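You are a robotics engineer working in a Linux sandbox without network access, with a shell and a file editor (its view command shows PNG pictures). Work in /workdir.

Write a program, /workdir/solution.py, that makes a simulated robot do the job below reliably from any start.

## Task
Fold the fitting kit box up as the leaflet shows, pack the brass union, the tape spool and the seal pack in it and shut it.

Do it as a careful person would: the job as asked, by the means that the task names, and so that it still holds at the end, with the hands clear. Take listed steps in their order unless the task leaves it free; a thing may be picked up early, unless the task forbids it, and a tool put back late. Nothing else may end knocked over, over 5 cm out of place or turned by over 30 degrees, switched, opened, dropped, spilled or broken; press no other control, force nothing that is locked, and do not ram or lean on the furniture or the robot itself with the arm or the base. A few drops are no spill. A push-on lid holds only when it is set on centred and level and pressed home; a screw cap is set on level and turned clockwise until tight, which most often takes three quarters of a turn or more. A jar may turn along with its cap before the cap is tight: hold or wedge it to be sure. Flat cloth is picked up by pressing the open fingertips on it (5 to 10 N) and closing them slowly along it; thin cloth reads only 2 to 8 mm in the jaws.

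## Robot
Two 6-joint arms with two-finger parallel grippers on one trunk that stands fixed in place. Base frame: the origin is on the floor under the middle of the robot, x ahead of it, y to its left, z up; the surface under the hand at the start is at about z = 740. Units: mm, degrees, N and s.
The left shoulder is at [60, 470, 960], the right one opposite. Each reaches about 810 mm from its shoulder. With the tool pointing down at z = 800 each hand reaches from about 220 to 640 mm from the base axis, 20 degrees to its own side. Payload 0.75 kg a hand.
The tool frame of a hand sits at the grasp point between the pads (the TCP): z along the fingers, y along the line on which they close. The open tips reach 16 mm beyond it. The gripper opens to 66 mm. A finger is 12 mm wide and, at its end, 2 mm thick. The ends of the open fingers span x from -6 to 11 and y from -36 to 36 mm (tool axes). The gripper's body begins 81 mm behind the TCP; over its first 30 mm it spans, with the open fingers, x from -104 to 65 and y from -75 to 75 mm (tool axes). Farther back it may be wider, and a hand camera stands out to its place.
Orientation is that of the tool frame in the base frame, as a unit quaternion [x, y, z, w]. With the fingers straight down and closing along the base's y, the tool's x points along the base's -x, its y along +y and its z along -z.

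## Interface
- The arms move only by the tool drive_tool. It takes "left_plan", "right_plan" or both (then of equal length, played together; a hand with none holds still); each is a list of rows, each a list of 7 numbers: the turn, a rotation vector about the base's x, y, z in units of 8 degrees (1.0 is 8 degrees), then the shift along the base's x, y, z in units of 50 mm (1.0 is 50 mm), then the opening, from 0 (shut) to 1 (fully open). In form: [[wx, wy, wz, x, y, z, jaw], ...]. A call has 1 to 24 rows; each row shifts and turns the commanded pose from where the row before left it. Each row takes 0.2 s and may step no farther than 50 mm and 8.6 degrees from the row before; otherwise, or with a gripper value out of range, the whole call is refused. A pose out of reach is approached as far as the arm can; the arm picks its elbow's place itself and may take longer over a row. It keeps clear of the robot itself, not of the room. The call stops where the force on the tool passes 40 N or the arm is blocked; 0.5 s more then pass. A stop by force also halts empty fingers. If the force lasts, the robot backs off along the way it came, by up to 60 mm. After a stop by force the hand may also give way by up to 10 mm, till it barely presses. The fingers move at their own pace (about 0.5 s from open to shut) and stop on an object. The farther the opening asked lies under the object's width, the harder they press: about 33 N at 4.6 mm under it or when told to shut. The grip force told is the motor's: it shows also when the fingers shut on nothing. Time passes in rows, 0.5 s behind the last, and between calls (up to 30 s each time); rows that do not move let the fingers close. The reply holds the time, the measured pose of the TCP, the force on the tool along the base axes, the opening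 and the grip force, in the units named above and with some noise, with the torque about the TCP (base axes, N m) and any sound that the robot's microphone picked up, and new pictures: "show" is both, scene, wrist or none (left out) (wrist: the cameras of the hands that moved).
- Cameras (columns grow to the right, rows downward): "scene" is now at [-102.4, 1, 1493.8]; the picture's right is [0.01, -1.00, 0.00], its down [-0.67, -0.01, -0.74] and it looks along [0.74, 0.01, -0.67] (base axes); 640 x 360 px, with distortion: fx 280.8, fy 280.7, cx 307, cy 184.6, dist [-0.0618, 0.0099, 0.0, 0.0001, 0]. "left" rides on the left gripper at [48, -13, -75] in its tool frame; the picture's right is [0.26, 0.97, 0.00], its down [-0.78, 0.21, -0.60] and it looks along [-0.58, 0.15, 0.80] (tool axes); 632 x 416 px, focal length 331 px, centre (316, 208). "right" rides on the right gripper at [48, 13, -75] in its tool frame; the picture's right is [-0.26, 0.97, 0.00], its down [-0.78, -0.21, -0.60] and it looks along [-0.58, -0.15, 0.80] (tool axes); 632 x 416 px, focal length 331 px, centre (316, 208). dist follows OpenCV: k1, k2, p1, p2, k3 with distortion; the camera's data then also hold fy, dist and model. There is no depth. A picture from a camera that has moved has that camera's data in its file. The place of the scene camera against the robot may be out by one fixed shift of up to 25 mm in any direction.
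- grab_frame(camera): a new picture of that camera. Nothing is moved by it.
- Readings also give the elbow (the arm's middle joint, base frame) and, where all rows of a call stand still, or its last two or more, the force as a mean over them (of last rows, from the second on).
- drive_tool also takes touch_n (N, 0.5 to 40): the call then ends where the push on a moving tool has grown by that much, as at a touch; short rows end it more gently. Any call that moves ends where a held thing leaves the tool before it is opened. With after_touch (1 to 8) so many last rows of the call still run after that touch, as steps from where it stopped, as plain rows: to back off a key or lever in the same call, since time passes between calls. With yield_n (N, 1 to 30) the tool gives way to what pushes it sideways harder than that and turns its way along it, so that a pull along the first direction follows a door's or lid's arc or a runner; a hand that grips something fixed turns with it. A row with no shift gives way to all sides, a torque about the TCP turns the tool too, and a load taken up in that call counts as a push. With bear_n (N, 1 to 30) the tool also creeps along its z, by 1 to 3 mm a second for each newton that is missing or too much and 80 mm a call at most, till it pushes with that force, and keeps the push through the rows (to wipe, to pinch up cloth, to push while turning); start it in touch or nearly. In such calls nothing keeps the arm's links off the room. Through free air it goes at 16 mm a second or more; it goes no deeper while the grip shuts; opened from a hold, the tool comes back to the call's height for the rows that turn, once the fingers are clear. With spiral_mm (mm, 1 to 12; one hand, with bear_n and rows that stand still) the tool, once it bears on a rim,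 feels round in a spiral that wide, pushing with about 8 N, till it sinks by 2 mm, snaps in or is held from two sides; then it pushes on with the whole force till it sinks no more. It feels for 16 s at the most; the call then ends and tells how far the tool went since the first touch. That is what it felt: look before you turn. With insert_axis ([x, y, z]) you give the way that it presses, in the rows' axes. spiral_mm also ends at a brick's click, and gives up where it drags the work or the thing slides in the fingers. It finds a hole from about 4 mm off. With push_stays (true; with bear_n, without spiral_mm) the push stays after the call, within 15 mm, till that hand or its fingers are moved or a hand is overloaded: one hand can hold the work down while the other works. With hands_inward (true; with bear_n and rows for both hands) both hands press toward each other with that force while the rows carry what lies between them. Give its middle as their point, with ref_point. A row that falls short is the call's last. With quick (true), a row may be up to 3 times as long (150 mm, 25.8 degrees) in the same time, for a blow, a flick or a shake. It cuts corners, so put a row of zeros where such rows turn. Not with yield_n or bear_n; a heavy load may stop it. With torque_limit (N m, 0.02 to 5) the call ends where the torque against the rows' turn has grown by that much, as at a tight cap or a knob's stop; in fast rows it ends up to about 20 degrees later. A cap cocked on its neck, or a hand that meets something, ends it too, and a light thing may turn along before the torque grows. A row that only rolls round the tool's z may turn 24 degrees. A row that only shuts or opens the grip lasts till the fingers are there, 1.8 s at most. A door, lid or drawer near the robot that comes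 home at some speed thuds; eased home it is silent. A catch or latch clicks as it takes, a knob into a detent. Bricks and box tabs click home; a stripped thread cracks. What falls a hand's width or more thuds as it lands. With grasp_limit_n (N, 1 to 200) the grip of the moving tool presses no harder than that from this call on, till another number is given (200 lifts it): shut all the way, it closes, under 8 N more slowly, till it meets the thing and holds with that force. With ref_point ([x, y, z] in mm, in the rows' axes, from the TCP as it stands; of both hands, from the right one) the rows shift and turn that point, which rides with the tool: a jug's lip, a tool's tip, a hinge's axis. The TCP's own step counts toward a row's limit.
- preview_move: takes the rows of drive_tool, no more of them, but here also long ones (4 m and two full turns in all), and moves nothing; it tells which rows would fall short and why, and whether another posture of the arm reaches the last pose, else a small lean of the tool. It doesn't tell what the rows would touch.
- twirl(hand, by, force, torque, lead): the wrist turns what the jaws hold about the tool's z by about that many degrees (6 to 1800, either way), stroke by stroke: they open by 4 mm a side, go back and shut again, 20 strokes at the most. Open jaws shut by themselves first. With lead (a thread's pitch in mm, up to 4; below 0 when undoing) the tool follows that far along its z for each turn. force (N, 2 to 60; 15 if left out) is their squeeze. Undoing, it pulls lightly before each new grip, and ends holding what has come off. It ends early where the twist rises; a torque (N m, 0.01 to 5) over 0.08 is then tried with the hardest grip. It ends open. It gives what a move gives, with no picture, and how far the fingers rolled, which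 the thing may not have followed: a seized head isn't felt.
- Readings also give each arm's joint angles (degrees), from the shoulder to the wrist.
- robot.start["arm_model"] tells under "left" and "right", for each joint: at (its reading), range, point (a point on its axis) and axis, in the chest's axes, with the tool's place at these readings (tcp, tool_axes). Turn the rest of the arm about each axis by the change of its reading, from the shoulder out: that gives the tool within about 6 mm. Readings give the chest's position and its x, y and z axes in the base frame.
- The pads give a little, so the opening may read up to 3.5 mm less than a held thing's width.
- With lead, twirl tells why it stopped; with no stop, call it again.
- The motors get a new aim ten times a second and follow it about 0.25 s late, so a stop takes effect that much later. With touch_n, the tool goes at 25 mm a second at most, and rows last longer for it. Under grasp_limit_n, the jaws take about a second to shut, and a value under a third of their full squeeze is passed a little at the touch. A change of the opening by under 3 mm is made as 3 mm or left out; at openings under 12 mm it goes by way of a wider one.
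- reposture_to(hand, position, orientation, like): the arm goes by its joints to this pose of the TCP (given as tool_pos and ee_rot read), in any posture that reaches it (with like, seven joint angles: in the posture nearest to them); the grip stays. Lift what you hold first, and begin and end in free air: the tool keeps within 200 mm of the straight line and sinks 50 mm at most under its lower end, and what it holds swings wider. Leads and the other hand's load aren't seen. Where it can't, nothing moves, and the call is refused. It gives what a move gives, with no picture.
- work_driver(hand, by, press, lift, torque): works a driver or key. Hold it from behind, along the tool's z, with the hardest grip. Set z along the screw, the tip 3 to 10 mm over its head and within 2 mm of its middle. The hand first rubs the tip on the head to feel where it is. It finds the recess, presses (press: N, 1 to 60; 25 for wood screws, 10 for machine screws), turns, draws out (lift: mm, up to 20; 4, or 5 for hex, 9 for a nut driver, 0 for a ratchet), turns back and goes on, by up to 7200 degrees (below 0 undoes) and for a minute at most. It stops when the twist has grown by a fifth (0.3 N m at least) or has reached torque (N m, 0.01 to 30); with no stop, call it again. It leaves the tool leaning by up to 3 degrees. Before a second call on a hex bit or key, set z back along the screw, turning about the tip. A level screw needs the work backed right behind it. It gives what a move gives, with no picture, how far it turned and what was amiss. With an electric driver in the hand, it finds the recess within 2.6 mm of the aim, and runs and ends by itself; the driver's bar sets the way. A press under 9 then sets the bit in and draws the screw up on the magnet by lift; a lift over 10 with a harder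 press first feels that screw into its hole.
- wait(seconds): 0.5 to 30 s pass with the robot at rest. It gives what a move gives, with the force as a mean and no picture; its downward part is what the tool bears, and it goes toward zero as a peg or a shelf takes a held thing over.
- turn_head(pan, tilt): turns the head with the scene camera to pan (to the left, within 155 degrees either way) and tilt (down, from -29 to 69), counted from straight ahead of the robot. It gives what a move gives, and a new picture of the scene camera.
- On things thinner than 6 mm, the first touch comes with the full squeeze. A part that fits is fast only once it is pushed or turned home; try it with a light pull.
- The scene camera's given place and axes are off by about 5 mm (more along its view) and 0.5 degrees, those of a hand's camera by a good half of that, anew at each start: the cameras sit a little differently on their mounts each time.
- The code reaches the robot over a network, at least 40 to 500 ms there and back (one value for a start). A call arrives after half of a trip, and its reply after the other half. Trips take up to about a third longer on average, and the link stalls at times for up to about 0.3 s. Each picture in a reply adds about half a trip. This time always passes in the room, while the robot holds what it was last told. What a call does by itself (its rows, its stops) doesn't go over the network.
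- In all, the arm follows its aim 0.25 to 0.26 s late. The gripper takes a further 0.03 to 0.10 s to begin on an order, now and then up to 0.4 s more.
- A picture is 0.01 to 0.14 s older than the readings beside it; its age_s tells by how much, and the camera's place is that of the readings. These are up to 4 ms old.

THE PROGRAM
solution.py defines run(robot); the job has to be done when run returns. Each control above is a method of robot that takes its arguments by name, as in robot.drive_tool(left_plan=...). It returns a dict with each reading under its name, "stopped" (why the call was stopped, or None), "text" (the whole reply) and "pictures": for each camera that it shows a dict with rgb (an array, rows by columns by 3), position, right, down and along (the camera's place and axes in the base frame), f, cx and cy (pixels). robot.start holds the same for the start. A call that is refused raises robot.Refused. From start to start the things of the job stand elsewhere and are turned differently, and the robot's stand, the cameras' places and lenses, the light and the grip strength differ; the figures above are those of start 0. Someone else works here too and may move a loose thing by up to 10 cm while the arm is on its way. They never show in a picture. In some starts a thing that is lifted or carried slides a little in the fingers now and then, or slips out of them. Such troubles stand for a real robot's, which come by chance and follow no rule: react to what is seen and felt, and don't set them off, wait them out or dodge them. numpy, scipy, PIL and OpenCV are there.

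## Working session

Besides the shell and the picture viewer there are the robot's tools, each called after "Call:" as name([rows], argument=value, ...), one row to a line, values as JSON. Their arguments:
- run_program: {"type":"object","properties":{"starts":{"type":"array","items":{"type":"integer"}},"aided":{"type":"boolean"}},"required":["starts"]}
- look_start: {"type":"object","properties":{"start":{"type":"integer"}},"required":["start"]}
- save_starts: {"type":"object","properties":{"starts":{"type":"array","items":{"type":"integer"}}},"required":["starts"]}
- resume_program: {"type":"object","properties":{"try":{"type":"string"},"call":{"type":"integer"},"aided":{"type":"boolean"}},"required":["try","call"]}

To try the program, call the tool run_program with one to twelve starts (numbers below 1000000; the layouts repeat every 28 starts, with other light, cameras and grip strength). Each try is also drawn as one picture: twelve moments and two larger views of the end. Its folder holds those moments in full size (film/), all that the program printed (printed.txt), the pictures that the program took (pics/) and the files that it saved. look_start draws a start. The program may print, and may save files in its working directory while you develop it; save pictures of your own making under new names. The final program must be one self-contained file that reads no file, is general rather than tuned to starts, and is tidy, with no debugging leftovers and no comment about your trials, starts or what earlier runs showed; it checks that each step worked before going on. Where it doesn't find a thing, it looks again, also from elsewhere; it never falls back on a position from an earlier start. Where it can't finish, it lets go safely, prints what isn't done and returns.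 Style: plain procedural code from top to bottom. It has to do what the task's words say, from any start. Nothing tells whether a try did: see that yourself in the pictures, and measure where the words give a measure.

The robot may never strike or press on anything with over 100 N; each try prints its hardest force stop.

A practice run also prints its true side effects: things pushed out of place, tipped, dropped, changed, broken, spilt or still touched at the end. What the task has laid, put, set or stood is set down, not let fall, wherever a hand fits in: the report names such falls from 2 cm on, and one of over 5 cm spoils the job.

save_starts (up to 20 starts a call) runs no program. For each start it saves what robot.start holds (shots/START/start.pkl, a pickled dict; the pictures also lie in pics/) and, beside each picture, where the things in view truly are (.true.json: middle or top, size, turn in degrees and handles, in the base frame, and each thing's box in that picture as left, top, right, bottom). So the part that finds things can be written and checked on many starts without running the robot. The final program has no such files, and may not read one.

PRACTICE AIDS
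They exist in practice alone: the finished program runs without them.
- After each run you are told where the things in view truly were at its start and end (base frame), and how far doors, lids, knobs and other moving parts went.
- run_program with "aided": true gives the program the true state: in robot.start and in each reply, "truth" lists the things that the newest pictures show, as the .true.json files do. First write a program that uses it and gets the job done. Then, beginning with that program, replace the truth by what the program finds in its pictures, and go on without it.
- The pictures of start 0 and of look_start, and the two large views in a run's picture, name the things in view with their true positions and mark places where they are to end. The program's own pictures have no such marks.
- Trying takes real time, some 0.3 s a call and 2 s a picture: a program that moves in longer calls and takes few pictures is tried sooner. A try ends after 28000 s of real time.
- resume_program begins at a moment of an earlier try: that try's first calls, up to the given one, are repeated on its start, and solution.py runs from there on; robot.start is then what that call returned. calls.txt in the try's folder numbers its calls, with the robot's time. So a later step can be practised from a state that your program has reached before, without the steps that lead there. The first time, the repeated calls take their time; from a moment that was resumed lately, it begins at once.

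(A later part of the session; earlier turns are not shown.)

```bash
cd /workdir && ls && wc -l src/*.py && cat src/d_find.py
```

```text
dev
pics
runs
shots
solution.py
src
src_055
src_060
src_066
start0
tmp
  131 src/a_arm.py
  229 src/b_move.py
  294 src/c_see.py
  154 src/d_find.py
  143 src/e_parts.py
  470 src/f_fold.py
  151 src/g_shut.py
   90 src/h_run.py
 1662 total


# ---------------------------------------------------------------- finding the box and the parts

# For each part: height of its pattern, half its length, its width between the jaws, the least score of a match.
PARTS = {'brass union': (9, 19, 38, .45), 'tape spool': (18, 26, 52, .42), 'seal pack': (22, 37, 42, .6)}
BENCH = GRID[:, abs(GRID[0, :, 1]) < 600]
HEAD_POSES = ((0, 52), (20, 45), (-20, 45), (0, 62))


def colour_maps(shot):
    red, green, blue = np.moveaxis(shot['rgb'], 2, 0) / np.maximum(shot['light'], .45)
    yellow = green - blue - .55 * np.maximum(red - green, .3)  # tells brass from card in the shade
    maps = dict(brass=(yellow - .22) / .1, blue=(blue - red - .12) / .3,
                white=(shot['light'] - 1.06) / .2 * (abs(red - blue) < .25))
    return {colour: np.float32(image.clip(0, 1) * shot['clear']) for colour, image in maps.items()}


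def part_pattern(name, yaw, mm):
    """Where the part shows which colour from above, and the field in which it shows nothing else of these colours."""
    reach = int((PARTS[name][1] + 10) / mm) * mm
    x, y = np.moveaxis(make_grid(0, 0, reach, reach, mm)[..., :2] @ rz(yaw)[:2, :2], 2, 0)
    radius, label = np.hypot(x, y), (abs(x) < 31) & (abs(y) < 21)
    if name == 'brass union':
        return dict(brass=radius < 19), radius < 29
    if name == 'tape spool':
        ring = (radius > 13.5) & (radius < 22.5)
        return dict(blue=(radius < 30) & ~ring, white=ring), radius < 36
    return dict(blue=label & (y > 5), white=label & (y <= 5)), (abs(x) < 39) & (abs(y) < 29)


def match_part(shot, name, grid):
    """The best match of the part on the grid: its score from 0 to 1, x, y and yaw."""
    mm = grid[1, 0, 0] - grid[0, 0, 0]
    views = {colour: top_view(shot, image, grid + PARTS[name][0] * Z) for colour, image in colour_maps(shot).items()}
    best = (0, 0, 0, 0)
    for yaw in np.arange(0, 360, 3 * mm) if name == 'seal pack' else [0]:
        (pattern, surround), scores = part_pattern(name, yaw, mm), 1
        for colour, field in pattern.items():
            energy = cv2.filter2D(views[colour] ** 2 + .01, -1, np.float32(surround))
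            scores = scores * (cv2.filter2D(views[colour], -1, np.float32(field)) / np.sqrt(energy * field.sum())).clip(0)
        _, score, _, (column, row) = cv2.minMaxLoc(scores)
        best = max(best, (score ** (1 / len(pattern)), *grid[row, column, :2], yaw))
    return best


def turn_head(pan, tilt):
    read(LINK['robot'].turn_head(pan=pan * LINK['mirror'][1, 1], tilt=tilt))


def find_blank():
    """The blank's outline is much the same from either end, so both ways round are fitted."""
    for pose in HEAD_POSES:
        turn_head(*pose)
        shot, fits = shoot('scene'), {}
        for first in (90, 270):
            start_estimate()
            search_box(shot, range(first, first + 180, 4))
            share = fit(shot)
            fits[share] = dict(EST)
        if max(fits) > .65:
            EST.update(fits[max(fits)])
            LINK['head'] = pose
            return
    raise RuntimeError('the box is not in sight')


def find_part(name):
    """The part's x, y and yaw, as the scene camera shows them."""
    score, *found = match_part(shoot('scene'), name, BENCH)
    for pose in HEAD_POSES:
        if score > PARTS[name][3]:
            break
        park(*SIDE)
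        turn_head(*pose)
        score, *found = match_part(shoot('scene'), name, BENCH)
        turn_head(*LINK['head'])
    if score <= PARTS[name][3]:
        raise RuntimeError(f'the {name} is not in sight')
    return np.array(found)


def other_parts(name):
    """Where the scene camera shows the other parts."""
    shot = shoot('scene')
    matches = {other: match_part(shot, other, BENCH) for other in PARTS if other != name}
    return [np.array(match[1:3]) for other, match in matches.items() if match[0] > PARTS[other][3]]


def find_below(hand, name, near):
    """The part's x, y and yaw, as the hand's camera shows them."""
    score, *found = match_part(shoot(hand), name, make_grid(*near[:2], 130, 130, 1))
    if score < .4:
        raise RuntimeError(f'the {name} is not where it was seen')
    return np.array(found)


def seen_in_hand(hand, name):
    """Where the hand's camera sees the part's colour between the fingers."""
    shot = shoot(hand)
    column, row = project(shot, shot['eye'], shot['view'], np.array([0, 0, 10.0]))
    rows, columns = np.indices(shot['clear'].shape)
    return colour_maps(shot)['brass' if name == 'brass union' else 'blue'][np.hypot(columns - column, rows - row) < 120]


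def expect(name, value, spread=4):
    assume(HINGE[name], value, spread)


def scan_hinges(shots, names):
    """Set hinges to the angles at which the box best covers the card in the shots."""
    index, state, scores = [HINGE[name] for name in names], EST['state'].copy(), {}
    choices = [[value for value in angle(name) + np.arange(-130, 131, 5) if -4 < value < 100] for name in names]
    for values in itertools.product(*choices):
        state[index] = values
        covered = sum((draw_box(shot, state) * shot['card']).sum() / shot['area'] for shot in shots)
        scores[values] = covered - 3 * abs(state - EST['state']).sum()
    assume(index, max(scores, key=scores.get), 5)


def look(*cameras, moved=4, hinges=()):
    """Bring the estimate of the box up to date and lay the working frame on it.  Returns how far it had moved."""
    before = EST['state'][POSE].copy()
    EST['cover'][POSE, POSE] += np.diag([moved, moved, moved / 2]) ** 2
    shots = [shoot(camera) for camera in cameras]
    for first in range(len(hinges)):
        scan_hinges(shots, hinges[first:first + 2])
    if max([fit(shot) for shot in shots]) <= .5:
        shot = shoot('scene')
        if fit(shot) <= .5:
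            search_box(shot, before[2] + np.arange(-44, 45, 4))
            if fit(shot) <= .5:
                raise RuntimeError('the box is not in sight, or not in the shape it should have')
    work_at(*EST['state'][POSE])
    return np.linalg.norm((EST['state'][POSE] - before) * [1, 1, 2])


def calibrate(hand):
    """Learn the errors of an arm and its camera from several views of the blank."""
    s = SIDE[hand]
    x, y = EST['state'][:2]
    target = np.array([min(x, 410), max(s * y + 60, 110) * s, 0])
    work_at(0, 0, 0)
    for number, (tilt, roll) in enumerate(((0, 0), (5, -100), (30, 90), (25, 165))):
        axes = tool(-70 * s, tilt, roll * s)
        place = target - 190 * axes @ ARM[hand]['mount'][1][:, 2]
        if solve(hand, place, axes) is not None:
            swing(hand, place, axes, 1)
            go(2)
            shot = shoot(hand)
            if number == 0:
                fit(shot, finger_edges)
            fit(shot)
    park(hand)
```

```bash
cd /workdir && cat src/a_arm.py src/b_move.py
```

```text
"""Fold the fitting kit box, pack the three parts in it and shut it.

Lengths are in mm, angles in degrees, forces in N.  The box frame has its origin on the table
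under the middle of the floor, y toward the lid and z up.  The left hand works at the front
wall and the right hand at the lid; if the blank lies the other way round, all readings and
commands are mirrored.
"""
import contextlib
import itertools
import re

import cv2
import numpy as np
from scipy.ndimage import map_coordinates
from scipy.spatial.transform import Rotation

X, Y, Z = np.eye(3)
TABLE = 740.0
SIDE = {'left': 1, 'right': -1}
OTHER = {'left': 'right', 'right': 'left'}

LINK = {}   # the robot, its last reply, the clicks heard, the head's pose, the table's colours, and the mirroring
ARM = {}    # for each hand: readings, present aim and rows not yet sent
FRAME = {}  # the frame on the table in which moves are given
EST = {}    # estimate of the box and of the errors of arms and cameras, with its covariance


# ---------------------------------------------------------------- geometry of the arms

UPPER_ARM, ELBOW_KINK, FOREARM, HAND = np.hypot(300, 60), np.degrees(np.arctan2(60, 300)), 300.0, 199.7
JOINT_RANGE = np.array([[-173, 173], [-102, 68], [4, 176], [-173, 173], [-103, 124], [-173, 173]])
JOINT_FRICTION = np.array([.17, .68, .45, .12, .15, .28])  # lag behind the command, degrees
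JOINT_SAG = np.array([0, .15, .16, .75, .3, 0])            # degrees for each N m of weight
JOINT_STIFFNESS = np.array([78, 220, 230, 52, 88, 20.0])   # N m for each radian


def cos_sin(angle):
    return np.cos(np.radians(angle)), np.sin(np.radians(angle))


def rx(angle):
    c, s = cos_sin(angle)
    return np.array([[1, 0, 0], [0, c, -s], [0, s, c]])


def ry(angle):
    c, s = cos_sin(angle)
    return np.array([[c, 0, s], [0, 1, 0], [-s, 0, c]])


def rz(angle):
    c, s = cos_sin(angle)
    return np.array([[c, -s, 0], [s, c, 0], [0, 0, 1]])


def turn_by(vector):
    return Rotation.from_rotvec(vector, degrees=True).as_matrix()


def turn_between(start, end):
    return Rotation.from_matrix(end @ start.T).as_rotvec(degrees=True)


def wrap(angle):
    return (angle + 180) % 360 - 180


def heading(vector):
    return np.degrees(np.arctan2(vector[1], vector[0]))


def tool(azimuth, tilt, roll):
    """Tool axes with the fingers tilted from straight down toward the azimuth."""
    return rz(azimuth) @ ry(-tilt) @ np.diag([-1.0, 1, -1]) @ rz(roll)


def shoulder(hand):
    return np.array([60, 470 * SIDE[hand], 960.0])


def chain(hand, q):
    """Place and axes of the tool, and a point on each joint's axis with its direction."""
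    s = SIDE[hand]
    base = rz(-s * q[0])
    upper = base @ ry(q[1])
    fore = upper @ ry(q[2])
    rolled = fore @ rz(-s * q[3])
    axes = rolled @ ry(q[4]) @ rz(-s * q[5])
    elbow = shoulder(hand) + upper @ [60, 0, 300]
    wrist = elbow + fore[:, 2] * FOREARM
    points = np.array([shoulder(hand)] * 2 + [elbow] * 2 + [wrist] * 2)
    directions = np.array([-s * Z, base[:, 1], base[:, 1], -s * fore[:, 2], rolled[:, 1], -s * axes[:, 2]])
    return wrist + axes[:, 2] * HAND, axes, points, directions


def tool_pose(hand, q):
    return chain(hand, q)[:2]


def joints_for(hand, place, axes, near=None):
    """Joint angles for a tool pose, or None where the arm is too short."""
    s = SIDE[hand]
    wrist = place - axes[:, 2] * HAND - shoulder(hand)
    span = np.linalg.norm(wrist)
    if not 20 < span < UPPER_ARM + FOREARM - .01:
        return None
    lift = np.degrees(np.arctan2(np.hypot(*wrist[:2]), wrist[2])
                      - np.arccos((UPPER_ARM ** 2 + span ** 2 - FOREARM ** 2) / (2 * UPPER_ARM * span))) - ELBOW_KINK
    bend = 180 + ELBOW_KINK - np.degrees(np.arccos((UPPER_ARM ** 2 + FOREARM ** 2 - span ** 2) / (2 * UPPER_ARM * FOREARM)))
    rest = (rz(heading(wrist)) @ ry(lift + bend)).T @ axes
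    twist, roll = -s * heading(rest[:, 2]), -s * heading([-rest[2, 0], rest[2, 1]])
    pitch = np.degrees(np.arccos(np.clip(rest[2, 2], -1, 1)))
    plain = np.array([-s * heading(wrist), lift, bend, twist, pitch, roll])
    flipped = np.r_[plain[:3], wrap(twist + 180), -pitch, wrap(roll + 180)]
    return plain if near is None else min(plain, flipped, key=lambda q: abs(q - near).sum())


def joint_torques(hand, q, point, force):
    """Torques in N m of a force at a point of the tool."""
    _, _, points, directions = chain(hand, q)
    return (np.cross(point - points, force) * directions).sum(1) / 1000


def unloaded(hand, q):
    """The joint command under which the arm's own weight leaves it at q."""
    _, axes, points, _ = chain(hand, q)
    weight = np.zeros(6)
    for kg, centre, joints in ((.8, .32 * points[1] + .68 * points[2], 2), (.75, .45 * points[2] + .55 * points[4], 3),
                               (.85, points[4] + axes @ [-8, 0, 85], 6)):
        weight[:joints] += joint_torques(hand, q, centre, -9.81 * kg * Z)[:joints]
    return q - JOINT_SAG * weight


# ---------------------------------------------------------------- moving

PAD_END = (3.5, 0, 16)  # between the ends of the fingers, in tool axes; y counts for the full opening


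def real_name(camera):
    return OTHER.get(camera, camera) if LINK['mirror'][1, 1] < 0 else camera


def read(reply):
    mirror = LINK['mirror']
    LINK['reply'] = reply
    LINK['clicks'] += ''.join(re.findall(r'heard:.*', reply.get('text', ''))).count('click')
    for hand in SIDE:
        name = real_name(hand)
        coarse = np.delete(reply[name + '_joint angles'], 2)
        axes = mirror @ Rotation.from_quat(reply[name + '_ee_rot']).as_matrix() @ mirror
        q = joints_for(hand, mirror @ reply[name + '_tool_pos'], axes, coarse)
        ARM[hand].update(read=coarse if q is None else q, width=reply[name + '_grip_width'])


def note_stop():
    """After a stop the robot's command is where the hands are."""
    for hand, arm in ARM.items():
        arm.update(sent=tool_pose(hand, unloaded(hand, arm['read'])), checks=0)


def check_command(hand):
    """At rest in free air, the hand's miss tells where the robot's command really is."""
    arm = ARM[hand]
    (place, axes), (aimed_place, aimed_axes) = tool_pose(hand, arm['read']), tool_pose(hand, arm['aim'])
    share = max(1 / (arm['checks'] + 1.3), .25)
    arm.update(checks=arm['checks'] + 1, sent=(arm['sent'][0] + share * (place - aimed_place).clip(-12, 12),
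                                               turn_by(share * turn_between(aimed_axes, axes).clip(-4, 4)) @ arm['sent'][1]))


def forget_aims():
    for arm in ARM.values():
        arm.update(aim=arm['read'], jaw=min(arm['width'] / 66, 1), force=np.zeros(3), slack=np.zeros(6), rows=[])


def connect(robot, reply, mirrored):
    LINK.update(robot=robot, clicks=0, table={}, mirror=np.diag([1.0, -1 if mirrored else 1, 1]))
    for hand in SIDE:
        ARM[hand] = dict(grip=1.0, tip=np.array(PAD_END, float))
    read(reply)
    note_stop()
    forget_aims()
    work_at(0, 0, 0)


def work_at(x, y, yaw):
    FRAME.update(origin=np.array([x, y, TABLE]), axes=rz(yaw))


def true_pose(hand, q, state):
    """Where the tool is at these readings, given the errors of the arm's joints and stand."""
    place, axes = tool_pose(hand, q + state[JOINTS[hand]])
    shift, lean = state[STAND[hand]][:3], turn_by(state[STAND[hand]][3:])
    return shoulder(hand) + shift + lean @ (place - shoulder(hand)), lean @ axes


def tip_pose(hand, which='read'):
    """Place of the hand's working tip and its tool axes in the frame, as read or as aimed."""
    arm = ARM[hand]
    place, axes = true_pose(hand, arm[which], EST['state'])
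    place = place + axes @ (arm['tip'] * [1, arm['jaw'], 1])
    return FRAME['axes'].T @ (place - FRAME['origin']), FRAME['axes'].T @ axes


def tip_at(hand, which='read'):
    return tip_pose(hand, which)[0]


def solve(hand, place, axes, tip=PAD_END, near=None, spare=0):
    """Joint readings that put the tip at a pose in the frame, or None.  The roll may fall short by spare degrees."""
    state = EST['state']
    shift, lean = state[STAND[hand]][:3], turn_by(state[STAND[hand]][3:])
    place = FRAME['origin'] + FRAME['axes'] @ (place - axes @ tip) - shift - shoulder(hand)
    q = joints_for(hand, shoulder(hand) + lean.T @ place, lean.T @ FRAME['axes'] @ axes, near)
    if q is None:
        return None
    q = q - state[JOINTS[hand]]
    if near is not None:
        q[5] = near[5] + wrap(q[5] - near[5])
    within = q.clip(*JOINT_RANGE.T)
    return within if (abs(q - within) <= [0, 0, 0, 0, 0, spare]).all() else None


def from_base(x, y, height):
    return FRAME['axes'].T @ ([x, y, TABLE + height] - FRAME['origin'])


def reach_for(hand, place, axes, jaw, near=None):
    """As solve, but a pose that is just out of reach is approached as far as the arm can."""
    inward = (from_base(*shoulder(hand)) - place) * [1, 1, 0]
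    for short in range(13):
        q = solve(hand, place + short * inward / np.linalg.norm(inward), axes, ARM[hand]['tip'] * [1, jaw, 1], near, 9)
        if q is not None and (near is None or abs(q - near).max() < 60):
            return q
    raise RuntimeError(f'the {real_name(hand)} hand cannot reach its work')


def add_row(hand, q, jaw, force, grip=None):
    """Queue the command under which the soft arm comes to q and pushes with the force."""
    arm = ARM[hand]
    arm['slack'] = np.clip(arm['slack'] + 4 * (q - arm['aim']), -JOINT_FRICTION, JOINT_FRICTION)
    place, axes = tool_pose(hand, q)
    load = joint_torques(hand, q, place + axes @ (arm['tip'] * [1, jaw, 1]), force)
    arm.update(aim=q, jaw=jaw, force=force)
    arm['rows'].append((*tool_pose(hand, unloaded(hand, q) + arm['slack'] + np.degrees(load / JOINT_STIFFNESS)),
                        jaw if grip is None else grip))


def line(hand, place=None, axes=None, jaw=None, force=None, tip=None, mm=30, deg=6, rows=1, grip=None):
    """Queue a straight move of the tip, at most mm and deg a row; what is left out stays."""
    arm = ARM[hand]
    if tip is not None:
        arm['tip'] = np.array(tip, float)
    (place0, axes0), jaw0, force0 = tip_pose(hand, 'aim'), arm['jaw'], arm['force']
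    shift = np.zeros(3) if place is None else place - place0
    turn = np.zeros(3) if axes is None else turn_between(axes0, axes)
    jaw = jaw0 if jaw is None else jaw
    force = force0 if force is None else FRAME['axes'] @ force
    count = int(np.ceil(max(np.linalg.norm(shift) / mm, np.linalg.norm(turn) / deg, rows)))
    for t in np.arange(1, count + 1) / count:
        opening = jaw0 + (jaw - jaw0) * t
        q = reach_for(hand, place0 + shift * t, turn_by(turn * t) @ axes0, opening, arm['aim'])
        add_row(hand, q, opening, force0 + (force - force0) * t, grip)
    arm['free'] = False


def swing(hand, place, axes, jaw, tip=PAD_END):
    """Queue a move through free air, joint by joint."""
    arm = ARM[hand]
    arm['tip'] = np.array(tip, float)
    start, end = arm['aim'], reach_for(hand, np.array(place, float), axes, jaw)
    poses = [tool_pose(hand, q) for q in np.linspace(start, end, 11)]
    count = 1 + int(max(max(np.linalg.norm(b[0] - a[0]) / 4, np.linalg.norm(turn_between(a[1], b[1])) / .8)
                        for a, b in zip(poses, poses[1:])))
    for q in np.linspace(start, end, count + 1)[1:]:
        add_row(hand, q, jaw, np.zeros(3))
    arm['free'] = True


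def next_plans(aims, first):
    """The plans of one call from the first aim on, and the number of the aim behind each row."""
    mirror = LINK['mirror']
    plans, numbers = {hand: [] for hand in aims}, []
    for number in range(first, max(map(len, aims.values()))):
        steps = {hand: (turn_between(ARM[hand]['sent'][1], aim[number][1]), aim[number][0] - ARM[hand]['sent'][0])
                 for hand, aim in aims.items()}
        parts = 1 + int(max(max(np.linalg.norm(turn) / 8.5, np.linalg.norm(shift) / 49.5) for turn, shift in steps.values()))
        if numbers and len(numbers) + parts > 24:
            break
        for hand, (turn, shift) in steps.items():
            row = np.r_[mirror[1, 1] * mirror @ turn / 8 / parts, mirror @ shift / 50 / parts, aims[hand][number][2]]
            plans[hand] += [row.tolist()] * parts
            ARM[hand].update(sent=aims[hand][number][:2], grip=aims[hand][number][2])
        numbers += [number] * parts
    return {real_name(hand) + '_plan': plan for hand, plan in plans.items()}, numbers


def go(settle=0, **options):
    """Play the queued rows of both hands together, and then some rows that stand still."""
    count = max(len(arm['rows']) for arm in ARM.values()) + settle
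    moving = [hand for hand in SIDE if ARM[hand]['rows']]
    aims = {}
    for hand, arm in ARM.items():
        rows = arm['rows'] or [(*arm['sent'], arm['grip'])]
        aims[hand], arm['rows'] = rows + rows[-1:] * (count - len(rows)), []
    done = 0
    while done < count:
        plans, numbers = next_plans({hand: aims[hand] for hand in moving}, done)
        read(LINK['robot'].drive_tool(**plans, **options))
        done, stop = numbers[-1] + 1, LINK['reply']['stopped']
        if stop:
            note_stop()
            if 'left the tool' not in stop:
                raise RuntimeError(stop)
            # Card that slips on in the jaws ends the call and lets both hands go slack: take up the rows again.
            row = re.search(r'row (\d+)', stop)
            done = min(numbers[min(int(row[1]), len(numbers)) - 1] + 1 if row else done, count - 1)
            moving = list(SIDE)
    for hand in moving:
        if ARM[hand].pop('free', False):
            check_command(hand)


def wait(seconds):
    read(LINK['robot'].wait(seconds=seconds))


def rise(hand, height):
    """Queue an end to all pushing and a move up to the height, toward the shoulder as far as the reach asks."""
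    line(hand, force=0 * Z, rows=2)
    place, axes = tip_pose(hand, 'aim')
    place[2] = max(place[2], height)
    inward = (from_base(*shoulder(hand)) - place) * [1, 1, 0]
    tip = ARM[hand]['tip'] * [1, ARM[hand]['jaw'], 1]
    share = next((t for t in np.arange(0, .3, .01) if solve(hand, place + t * inward, axes, tip, spare=9) is not None), 0)
    line(hand, place + share * inward, mm=25)


def withdraw(*hands, height=120):
    """Lift hands off their work and take them to its sides."""
    for hand in hands:
        rise(hand, height)
    go()
    for hand in hands:
        (place, axes), goal = tip_pose(hand, 'aim'), from_base(370, 280 * SIDE[hand], max(height, 160))
        foot = from_base(*shoulder(hand))
        swing(hand, goal, rz(heading(goal - foot) - heading(place - foot)) @ axes, 1)
    go()


def park(*hands):
    """Take hands out of the scene camera's view."""
    for hand in hands:
        rise(hand, 160)
        swing(hand, from_base(300, 500 * SIDE[hand], 260), FRAME['axes'].T @ tool(0, 0, 0), 1)
    go()


def lowest_tip(axes, toward=0 * Z):
    """The lowest corner of the shut fingertips, or of the open finger that lies toward a direction."""
    return 8.5 if axes[2, 0] < 0 else -1.5, 33 * np.sign(axes[:, 1] @ toward), 16
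```

```bash
cd /workdir && cat src/c_see.py src/e_parts.py
```

```text
# ---------------------------------------------------------------- the box as panels on hinges

def whole(half):
    return half + [(-x, y) for x, y in half[::-1]]


def make_panels():
    """For each panel: its parent, a point on its hinge, the way it lies from there, its outline when flat.

    m is 1 on the side near the robot and -1 on the far one; e is -1 at the front wall and 1 at the back wall.
    """
    panels = {
        'floor': (None, None, None, whole([(81.5, -81.5), (81.5, 81.5)])),
        'front': ('floor', (0, -81.5), -Y, whole([(83, -132.5), (83, -81.5)])),
        'top': ('front', (0, -132.5), -Y, whole([(78.7, -139.3), (79, -132.5)])),
        'inner': ('top', (0, -139.3), -Y, whole([(27.3, -188.4), (29.3, -191.4), (60.4, -191.4), (62.4, -188.4),
                                                 (75.8, -188.4), (78.7, -139.3)])),
        'back': ('floor', (0, 81.5), Y, whole([(81.6, 81.5), (81.6, 132.5)])),
        'lid': ('back', (0, 132.5), Y, whole([(77.8, 132.5), (77.8, 285.5)])),
        'flap': ('lid', (0, 285.5), Y, whole([(72.4, 285.5), (60.6, 329)]))}
    for m in (1, -1):
        panels['side', m] = ('floor', (m * 81.5, 0), m * X,
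                             [(m * x, y) for x, y in ((81.5, -78.8), (132.5, -78.8), (132.5, 78.8), (81.5, 78.8))])
        panels['wing', m] = ('lid', (m * 77, 0), m * X,
                             [(m * x, y) for x, y in ((77, 139), (87.3, 141.2), (99.4, 151.3), (110.6, 167.6),
                                                      (120.1, 186.3), (120.1, 262.7), (77, 279.8))])
        for e, end in ((-1, 138.1), (1, 136.6)):
            panels['ear', m, e] = (('side', m), (0, e * 78.1), e * Y,
                                   [(m * x, e * y) for x, y in ((85, 78.1), (130.7, 78.1), (130.7, end - 20.2),
                                                                (120.6, end), (85, end))])
    return panels


def make_rim():
    """Points along the edges of the panels: panel's number, place, outward direction."""
    rim = []
    for number, (_, _, _, outline) in enumerate(PANELS.values()):
        corners = np.c_[outline, np.full(len(outline), 1.5)]
        sense = np.sign(cv2.contourArea(np.float32(outline), True))
        for a, b in zip(corners, np.roll(corners, -1, 0)):
            length = np.linalg.norm(b - a)
            rim += [(number, a + (b - a) * t, sense * np.cross(b - a, Z) / length)
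                    for t in np.linspace(0, 1, int(length / 6) + 2)[1:-1]]
    return [np.array(column) for column in zip(*rim)]


PANELS = make_panels()
RIM_PANEL, RIM_POINT, RIM_OUT = make_rim()

# The state holds the box's x, y and yaw, its hinge angles, and the errors of joints, stands and cameras.
POSE = slice(0, 3)
HINGE = {name: 2 + number for number, name in enumerate(PANELS) if number}
JOINTS = {'left': slice(17, 23), 'right': slice(23, 29)}
STAND = {'left': slice(29, 35), 'right': slice(35, 41)}  # shift and turn, as for the cameras' mounts
MOUNT = {'left': slice(41, 47), 'right': slice(47, 53), 'scene': slice(53, 59)}
JITTER = slice(59, 66)  # errors of a single picture: shift, turn, and how far its blur widens the card


def start_estimate():
    spread = np.r_[50, 50, 20, [.3] * 14, [.5, .5, .5, 1.8, 1.8, 4] * 2, [5, 3, 1, .3, .3, .1] * 2,
                   [3, 3, 3, .4, .4, .4] * 2, 12, 12, 12, .5, .5, .5, [1] * 7]
    EST.update(state=np.zeros(len(spread)), cover=np.diag(spread ** 2))


def assume(where, value, spread):
    """Start afresh for some entries of the state."""
    index = np.atleast_1d(np.arange(len(EST['state']))[where])
    EST['state'][index] = value
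    EST['cover'][index] = 0
    EST['cover'][:, index] = 0
    EST['cover'][index, index] = np.square(spread)


def angle(name):
    return EST['state'][HINGE[name]]


def panel_frames(state):
    """Turns and shifts that take each panel from the flat blank to where it is."""
    frames = {'floor': (rz(state[2]), np.array([state[0], state[1], TABLE]))}
    for name, index in HINGE.items():
        parent, point, out, _ = PANELS[name]
        turn = rx(out[1] * state[index]) if out[1] else ry(-out[0] * state[index])
        axes, origin = frames[parent]
        point = np.array([*point, 1.5])
        frames[name] = (axes @ turn, origin + axes @ (point - turn @ point))
    return [np.array(column) for column in zip(*frames.values())]


# ---------------------------------------------------------------- pictures

def make_grid(x, y, half_x, half_y, mm):
    """Points on the table round x and y; rows run along x."""
    return np.dstack(np.meshgrid(x + np.arange(-half_x, half_x + .1, mm), y + np.arange(-half_y, half_y + .1, mm),
                                 TABLE, indexing='ij'))


GRID_MM = 3
GRID = make_grid(460, 0, 339, 660, GRID_MM)
# An open finger in tool axes: a hull round it, and its straight edges (from, to, outward, number of points).
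FINGER = np.array([(x, y, 19) for x in (-5, 12) for y in (30, 38)] + [(x, y, -52) for x in (-28, 30) for y in (33, 66)])
FINGER_EDGES = (((-1.45, 33, 16), (-14.74, 36.36, -24), -X, 12), ((-1.45, 33, 16), (8.56, 33, 16), Z, 5),
                ((8.56, 34.29, 16), (16.84, 50.77, -24), X + Y, 12))


def given_camera(picture):
    mirror = LINK['mirror']
    return mirror @ picture['position'], mirror @ np.array([picture['right'], picture['down'], picture['along']]).T


def note_mounts(start):
    """Where the hand cameras sit on their tools."""
    mirror = LINK['mirror']
    for hand in SIDE:
        name = real_name(hand)
        axes = mirror @ Rotation.from_quat(start[name + '_ee_rot']).as_matrix() @ mirror
        eye, view = given_camera(start['pictures'][name])
        ARM[hand]['mount'] = (axes.T @ (eye - mirror @ start[name + '_tool_pos']), axes.T @ view)


def camera_pose(shot, state):
    camera, jitter = shot['camera'], state[JITTER]
    fault = state[MOUNT[camera]]
    eye, view = shot['eye'] + fault[:3], shot['view'] @ turn_by(fault[3:])
    if camera in SIDE:
        place, axes = true_pose(camera, shot['joints'], state)
        eye, view = place + axes @ eye, axes @ view
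    return eye + jitter[:3], turn_by(jitter[3:6]) @ view


def project(shot, eye, view, points):
    seen = (points - eye) @ view
    flat = np.clip(seen[..., :2] / np.maximum(seen[..., 2:], 5), -2, 2)
    square = (flat ** 2).sum(-1, keepdims=True)
    return flat * (1 + shot['dist'][0] * square + shot['dist'][1] * square ** 2) * shot['f'] + shot['centre']


def sample(image, pixels, outside=0):
    return map_coordinates(image, [pixels[..., 1], pixels[..., 0]], order=1, cval=outside)


def top_view(shot, image, grid=GRID):
    """An image of the shot laid out on the grid."""
    pixels = project(shot, *camera_pose(shot, EST['state']), grid).astype(np.float32)
    return cv2.remap(image, pixels[..., 0], pixels[..., 1], cv2.INTER_LINEAR)


def table_colour(shot, rgb):
    """The colour of the bare table.  Each camera has its own cast, which its first and wide view tells."""
    colours = top_view(shot, rgb)[(GRID[..., 0] > 310) & (GRID[..., 0] < 700)]
    colours = colours[colours.min(1) > 40]
    warmth = colours[:, 0] / colours[:, 2]
    if shot['camera'] not in LINK['table']:
        LINK['table'][shot['camera']] = np.median(colours[warmth <= np.percentile(warmth, 20)], 0)
    first = LINK['table'][shot['camera']]
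    colours = colours[warmth < 1.2 * first[0] / first[2]]
    return np.median(colours, 0) if len(colours) > 100 else first


def develop(camera, picture):
    """A picture with its camera, its colours as shares of the table's, and where it shows card."""
    eye, view = given_camera(picture)
    shot = dict(camera=camera, eye=eye, view=view, f=picture['f'], dist=picture.get('dist', (0, 0)),
                centre=np.array([picture['cx'], picture['cy']]) - .5)
    rgb = cv2.GaussianBlur(picture['rgb'].astype(np.float32), (0, 0), .7)
    clear = np.ones(rgb.shape[:2], np.float32)
    if camera in SIDE:
        shot['eye'], shot['view'] = ARM[camera]['mount']
        axes = view @ shot['view'].T
        shot['joints'] = joints_for(camera, eye - axes @ shot['eye'], axes, ARM[camera]['read'])
        for side in (1, -1):
            corners = project(shot, shot['eye'], shot['view'], FINGER * [1, side, 1])
            cv2.fillConvexPoly(clear, cv2.convexHull(corners.astype(np.int32)), 0)
    shot['rgb'] = rgb = rgb / table_colour(shot, rgb * clear[..., None])
    warm, light = rgb[..., 0] - rgb[..., 2], rgb.mean(2)
    card = np.where(warm > np.maximum(.17 * light, .12), 1, np.where(light < .5, 0, -1))
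    area = (shot['f'] / np.linalg.norm(eye - [*EST['state'][:2], TABLE])) ** 2  # pixels for each square mm at the box
    shot.update(warm=warm, light=light, clear=clear, card=clear * np.float32(card), area=area)
    return shot


def shoot(camera):
    name = real_name(camera)
    return develop(camera, LINK['robot'].grab_frame(camera=name)['pictures'][name])


def draw_box(shot, state):
    """The pixels that the box covers."""
    eye, view = camera_pose(shot, state)
    mask = np.zeros(shot['card'].shape, np.float32)
    for (_, _, _, outline), axes, origin in zip(PANELS.values(), *panel_frames(state)):
        corners = np.array([(x, y, z) for x, y in outline for z in (0, 3)]) @ axes.T + origin
        hull = cv2.convexHull((16 * project(shot, eye, view, corners)).astype(np.int32))
        cv2.fillConvexPoly(mask, hull, 1, shift=4)
    return mask


def edge_normals(pixels, along, out):
    normals = (along - pixels)[:, ::-1] * [1, -1]
    return normals * (np.sign(((out - pixels) * normals).sum(1)) / (np.linalg.norm(normals, axis=1) + 1e-9))[:, None]


def rim_pixels(shot, state, panel, points):
    turns, shifts = panel_frames(state)
    return project(shot, *camera_pose(shot, state), np.einsum('nij,nj->ni', turns[panel], points) + shifts[panel])


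def card_edges(shot, state):
    """The box's outline in the shot: its pixels for any state, their normals, and how well an edge there shows."""
    turns, shifts = panel_frames(state)
    turns, shifts = turns[RIM_PANEL], shifts[RIM_PANEL]
    to_eye = camera_pose(shot, state)[0] - shifts - np.einsum('nij,nj->ni', turns, RIM_POINT)
    distance = np.linalg.norm(to_eye, axis=1)
    facing = (to_eye * turns[:, :, 2]).sum(1) / distance
    points = RIM_POINT + 1.5 * np.sign(facing)[:, None] * Z
    pixels, along, out = (rim_pixels(shot, state, RIM_PANEL, points + d) for d in (0, np.cross(RIM_OUT, Z), RIM_OUT))
    normals = edge_normals(pixels, along, out)
    thickness = 3 * shot['f'] / distance[:, None] + 1.5
    chosen = ((abs(facing) > .15) & (sample(draw_box(shot, state), pixels + normals * thickness, 1) < .1)
              & (sample(shot['clear'], pixels) > .9))

    def contrast(profile, half):
        inside, beyond = profile('card', -half - 1), profile('card', half + thickness[chosen])
        drop = profile('warm', -half) - profile('warm', half)
        return drop * (inside > .5) * (beyond < -.5), (inside != 0) & (beyond != 0)

    return lambda guess: rim_pixels(shot, guess, RIM_PANEL[chosen], points[chosen]), normals[chosen], contrast


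def finger_edges(shot, state):
    """The same for the open fingers in their own camera's shot."""
    points, along, out = (np.array([np.multiply(v, [1, side, 1]) for side in (1, -1) for v in column]) for column in zip(
        *[(point, np.subtract(end, start), outward) for start, end, outward, count in FINGER_EDGES
          for point in np.linspace(start, end, count + 2)[1:-1]]))

    def pixels(guess, shift=0):
        fault = guess[MOUNT[shot['camera']]]
        return project(shot, shot['eye'] + fault[:3], shot['view'] @ turn_by(fault[3:]), points + shift)

    def contrast(profile, half):
        inside = profile('light', -half - 1)
        return (profile('light', half) - profile('light', -half)) * (inside > 0) * (inside < .7), inside > 0

    return pixels, edge_normals(pixels(state), pixels(state, along / 20), pixels(state, out)), contrast


def fit(shot, edges=card_edges):
    """Fit the estimate to edges in the shot.  Returns the share of them that agrees; a poor fit is not kept."""
    assume(JITTER, 0, [.5] * 3 + [.1 if shot['camera'] in SIDE else .03] * 3 + [.4])
    prior, cover = EST['state'], EST['cover']
    state, knowledge, steps = prior.copy(), np.linalg.inv(cover), np.linspace(-1, 1, 41)
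    for narrowing in (1, .8, .55, .35, .2, .1, .05, 0, 0):
        pixels, normals, contrast = edges(shot, state)
        if len(normals) < 30:
            return 0
        expected = pixels(state)
        slopes = np.array([((pixels(state + step) - expected) * normals).sum(1) + step[-1]
                           for step in .01 * np.eye(len(state))]).T / .01
        reach = np.clip(2.5 * narrowing * np.sqrt(((slopes @ cover) * slopes).sum(1)), 2.5, 60)
        offsets = reach[:, None] * steps

        def profile(image, shift):
            return sample(shot[image], expected[:, None] + normals[:, None] * (offsets + state[-1] + shift)[..., None])

        strength, in_view = contrast(profile, np.maximum(reach / 20, .8)[:, None])
        strength = strength * (1 - .4 * steps ** 2)
        miss, found = offsets[np.arange(len(offsets)), strength.argmax(1)], strength.max(1) > .07
        tolerance, change = np.maximum(reach / 4, .6), np.zeros(len(state))
        for _ in range(4):
            weight = .3 * found / (tolerance ** 2 + (miss - slopes @ change) ** 2)
            gained = knowledge + slopes.T @ (slopes * weight[:, None])
            change = np.linalg.solve(gained, slopes.T @ (weight * miss) + knowledge @ (prior - state))
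        state = state + change
    in_view = in_view[:, len(steps) // 2]
    share = (found & (abs(miss) < 1.2) & in_view).sum() / max(in_view.sum(), 30)
    if share > .5:
        state[JITTER] = 0
        EST.update(state=state, cover=np.linalg.inv(gained))
    return share


def search_box(shot, yaws):
    """Find the box anywhere on the table, as it is folded now, by matching its shape."""
    evidence, best = top_view(shot, shot['card']), (-np.inf,)
    for yaw in yaws:
        state = np.r_[420, 0, yaw, EST['state'][3:]]
        shape = top_view(shot, draw_box(shot, state))
        left, top, width, height = cv2.boundingRect(np.uint8(shape > .5))
        scores = cv2.matchTemplate(np.pad(evidence, 50), shape[top:top + height, left:left + width], cv2.TM_CCORR)
        _, score, _, (column, row) = cv2.minMaxLoc(scores)
        best = max(best, (score, 420 + GRID_MM * (row - 50 - top), GRID_MM * (column - 50 - left), yaw))
    assume(POSE, best[1:], [12, 12, 3])


# ---------------------------------------------------------------- handling the parts

HOME = np.array([385.0, 5, 184])  # where both hands reach all of the box


def on_box(place):
    """A place's x and y in the box frame."""
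    return (place[..., :2] - EST['state'][:2]) @ rz(EST['state'][2])[:2, :2]


def in_tray(place):
    return angle('front') > 45 and (abs(on_box(place)) < 80).all()


def hand_for(place):
    return 'left' if place[1] > 0 or in_tray(place) else 'right'


def lean_for(hand, place):
    """The direction away from the shoulder, and how far the tool has to lean that way to reach the table there."""
    way = place[:2] - shoulder(hand)[:2]
    return heading(way), np.degrees(np.arcsin(np.clip((np.linalg.norm(way) - 572) / (HAND + 16), 0, .85)))


def grasp_pose(name, found):
    """Place, tool axes and opening for a part.  In the tray the jaws close along the nearest wall."""
    outward, lean = lean_for(hand_for(found), found)
    inside = in_tray(found)
    if name == 'seal pack':
        yaw = found[2]
    else:
        yaw = EST['state'][2] + 90 * abs(on_box(found)).argmax() if inside else outward
    axes = tool(outward, lean, (outward - yaw + 90) % 180 - 90)
    beyond = 8 * np.tan(np.radians(lean)) * rz(outward) @ X
    return np.r_[found[:2], 5 + 3 * inside + 25 * abs(axes[2, 1])] + beyond, axes, min((PARTS[name][2] + 12) / 66, 1) if inside else 1


def holds(hand):
    return ARM[hand]['grip'] == 0 and ARM[hand]['width'] > 12


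def pick(name, found):
    """Look at the part from close by, grip it and lift it a little.  Returns the grip's height over the part's foot."""
    hand = hand_for(found)
    work_at(0, 0, 0)
    for _ in range(3):
        place, axes, _ = grasp_pose(name, found)
        swing(hand, place - 70 * axes[:, 2], axes, 1)
        go(3)
        before, found = found, find_below(hand, name, found)
        if hand_for(found) != hand:
            raise RuntimeError(f'the {name} has moved')
        if np.linalg.norm((found - before)[:2]) < 15:
            break
    place, axes, jaw = grasp_pose(name, found)
    line(hand, place - (55 if in_tray(found) else 35) * axes[:, 2], axes, jaw, mm=15)
    go(2)
    if np.linalg.norm((find_below(hand, name, found) - found)[:2]) > 12:
        raise RuntimeError(f'the {name} has moved')
    lag = (tip_at(hand, 'aim') - tip_at(hand)) * [1, 1, .5]
    line(hand, place + lag, mm=10)
    go(1)
    line(hand, jaw=0, rows=5)
    go(2, grasp_limit_n=20)
    height, seen = tip_at(hand)[2] - 3 * in_tray(found), seen_in_hand(hand, name)
    rise(hand, place[2] + 18)
    go(1)
    if not holds(hand) or np.minimum(seen, seen_in_hand(hand, name)).sum() < .7 * seen.sum():
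        raise RuntimeError(f'the {name} is not firmly in the hand')
    return height


def put_down(hand, place):
    """Lower the part till it stands, and let go of it unless something else is under it.  Returns whether it did."""
    line(hand, place + 12 * Z, mm=14)
    line(hand, place, force=-3 * Z, mm=4)
    go(2)
    if not holds(hand):
        raise RuntimeError('the part has slipped out of the hand')
    down = tip_at(hand)[2] < place[2] + 10
    if down:
        line(hand, jaw=min((ARM[hand]['width'] + 10) / 66, 1), force=0 * Z)
        go(3, grasp_limit_n=200)
    rise(hand, place[2] + 72)
    return down


def let_go():
    """Stop pushing, set down and release what the hands hold, and take them away as they came."""
    forget_aims()
    for hand, arm in ARM.items():
        line(hand, rows=2, grip=arm['grip'])
    go(1)
    for hand, arm in ARM.items():
        while holds(hand) and tip_at(hand)[2] < tip_at(hand, 'aim')[2] + 5:
            line(hand, tip_at(hand, 'aim') - 8 * Z, grip=0)
            go()
        if arm['width'] > 1:
            line(hand, jaw=min((arm['width'] + 14) / 66, 1))
            go(2, grasp_limit_n=200)
    for hand in SIDE:
        place, axes = tip_pose(hand, 'aim')
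        if place[2] < 200:
            line(hand, place - 60 * axes[:, 2], mm=15)
        rise(hand, 230 if hand == 'right' and angle('back') > 15 else 120)
    go()
    park(*SIDE)


def first_pose():
    """Where the blank lies for its near side wall: far enough out that there is table in front of that wall."""
    return np.r_[np.clip(EST['state'][0], HOME[0], 455), HOME[1:]]


def room_to_work():
    """For each point of the grid, its distance from where the blank and the hands will pass."""
    taken = (abs(GRID[..., 0] - HOME[0]) < 50) & (abs(GRID[..., 1] + 20) < 370)
    for pose in np.r_[np.linspace(EST['state'][POSE], first_pose(), 8), [HOME]]:
        local = (GRID[..., :2] - pose[:2]) @ rz(pose[2])[:2, :2]
        taken |= (abs(local - [0, 69]) < [133, 260]).all(2)
    return GRID_MM * cv2.distanceTransform(np.uint8(~taken), cv2.DIST_L2, 5)


def move_aside(name):
    """Move the part if it is in the way or hard to reach.  Returns whether it could be left where it was."""
    found, room = find_part(name), room_to_work()
    hand, distance = hand_for(found), np.linalg.norm(GRID[..., :2] - found[:2], axis=2)
    if room.flat[distance.argmin()] > PARTS[name][1] + 12 and lean_for(hand, found)[1] < 5:
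        return True
    free = (room > 65) & (GRID[..., 0] > 350) & (GRID[..., 0] < 540) & (abs(GRID[..., 1] - 390 * SIDE[hand]) < 130)
    for other in other_parts(name):
        free &= np.linalg.norm(GRID[..., :2] - other, axis=2) > 100
    goal = GRID.reshape(-1, 3)[np.where(free, distance, np.inf).argmin()] - TABLE * Z
    height = pick(name, found)
    rise(hand, height + 35)
    for step in (0, 70, -70):
        line(hand, np.r_[goal[0] + step, goal[1], tip_at(hand, 'aim')[2]], mm=20)
        if put_down(hand, goal + [step, 0, height]):
            break
    park(hand)
    return False
```

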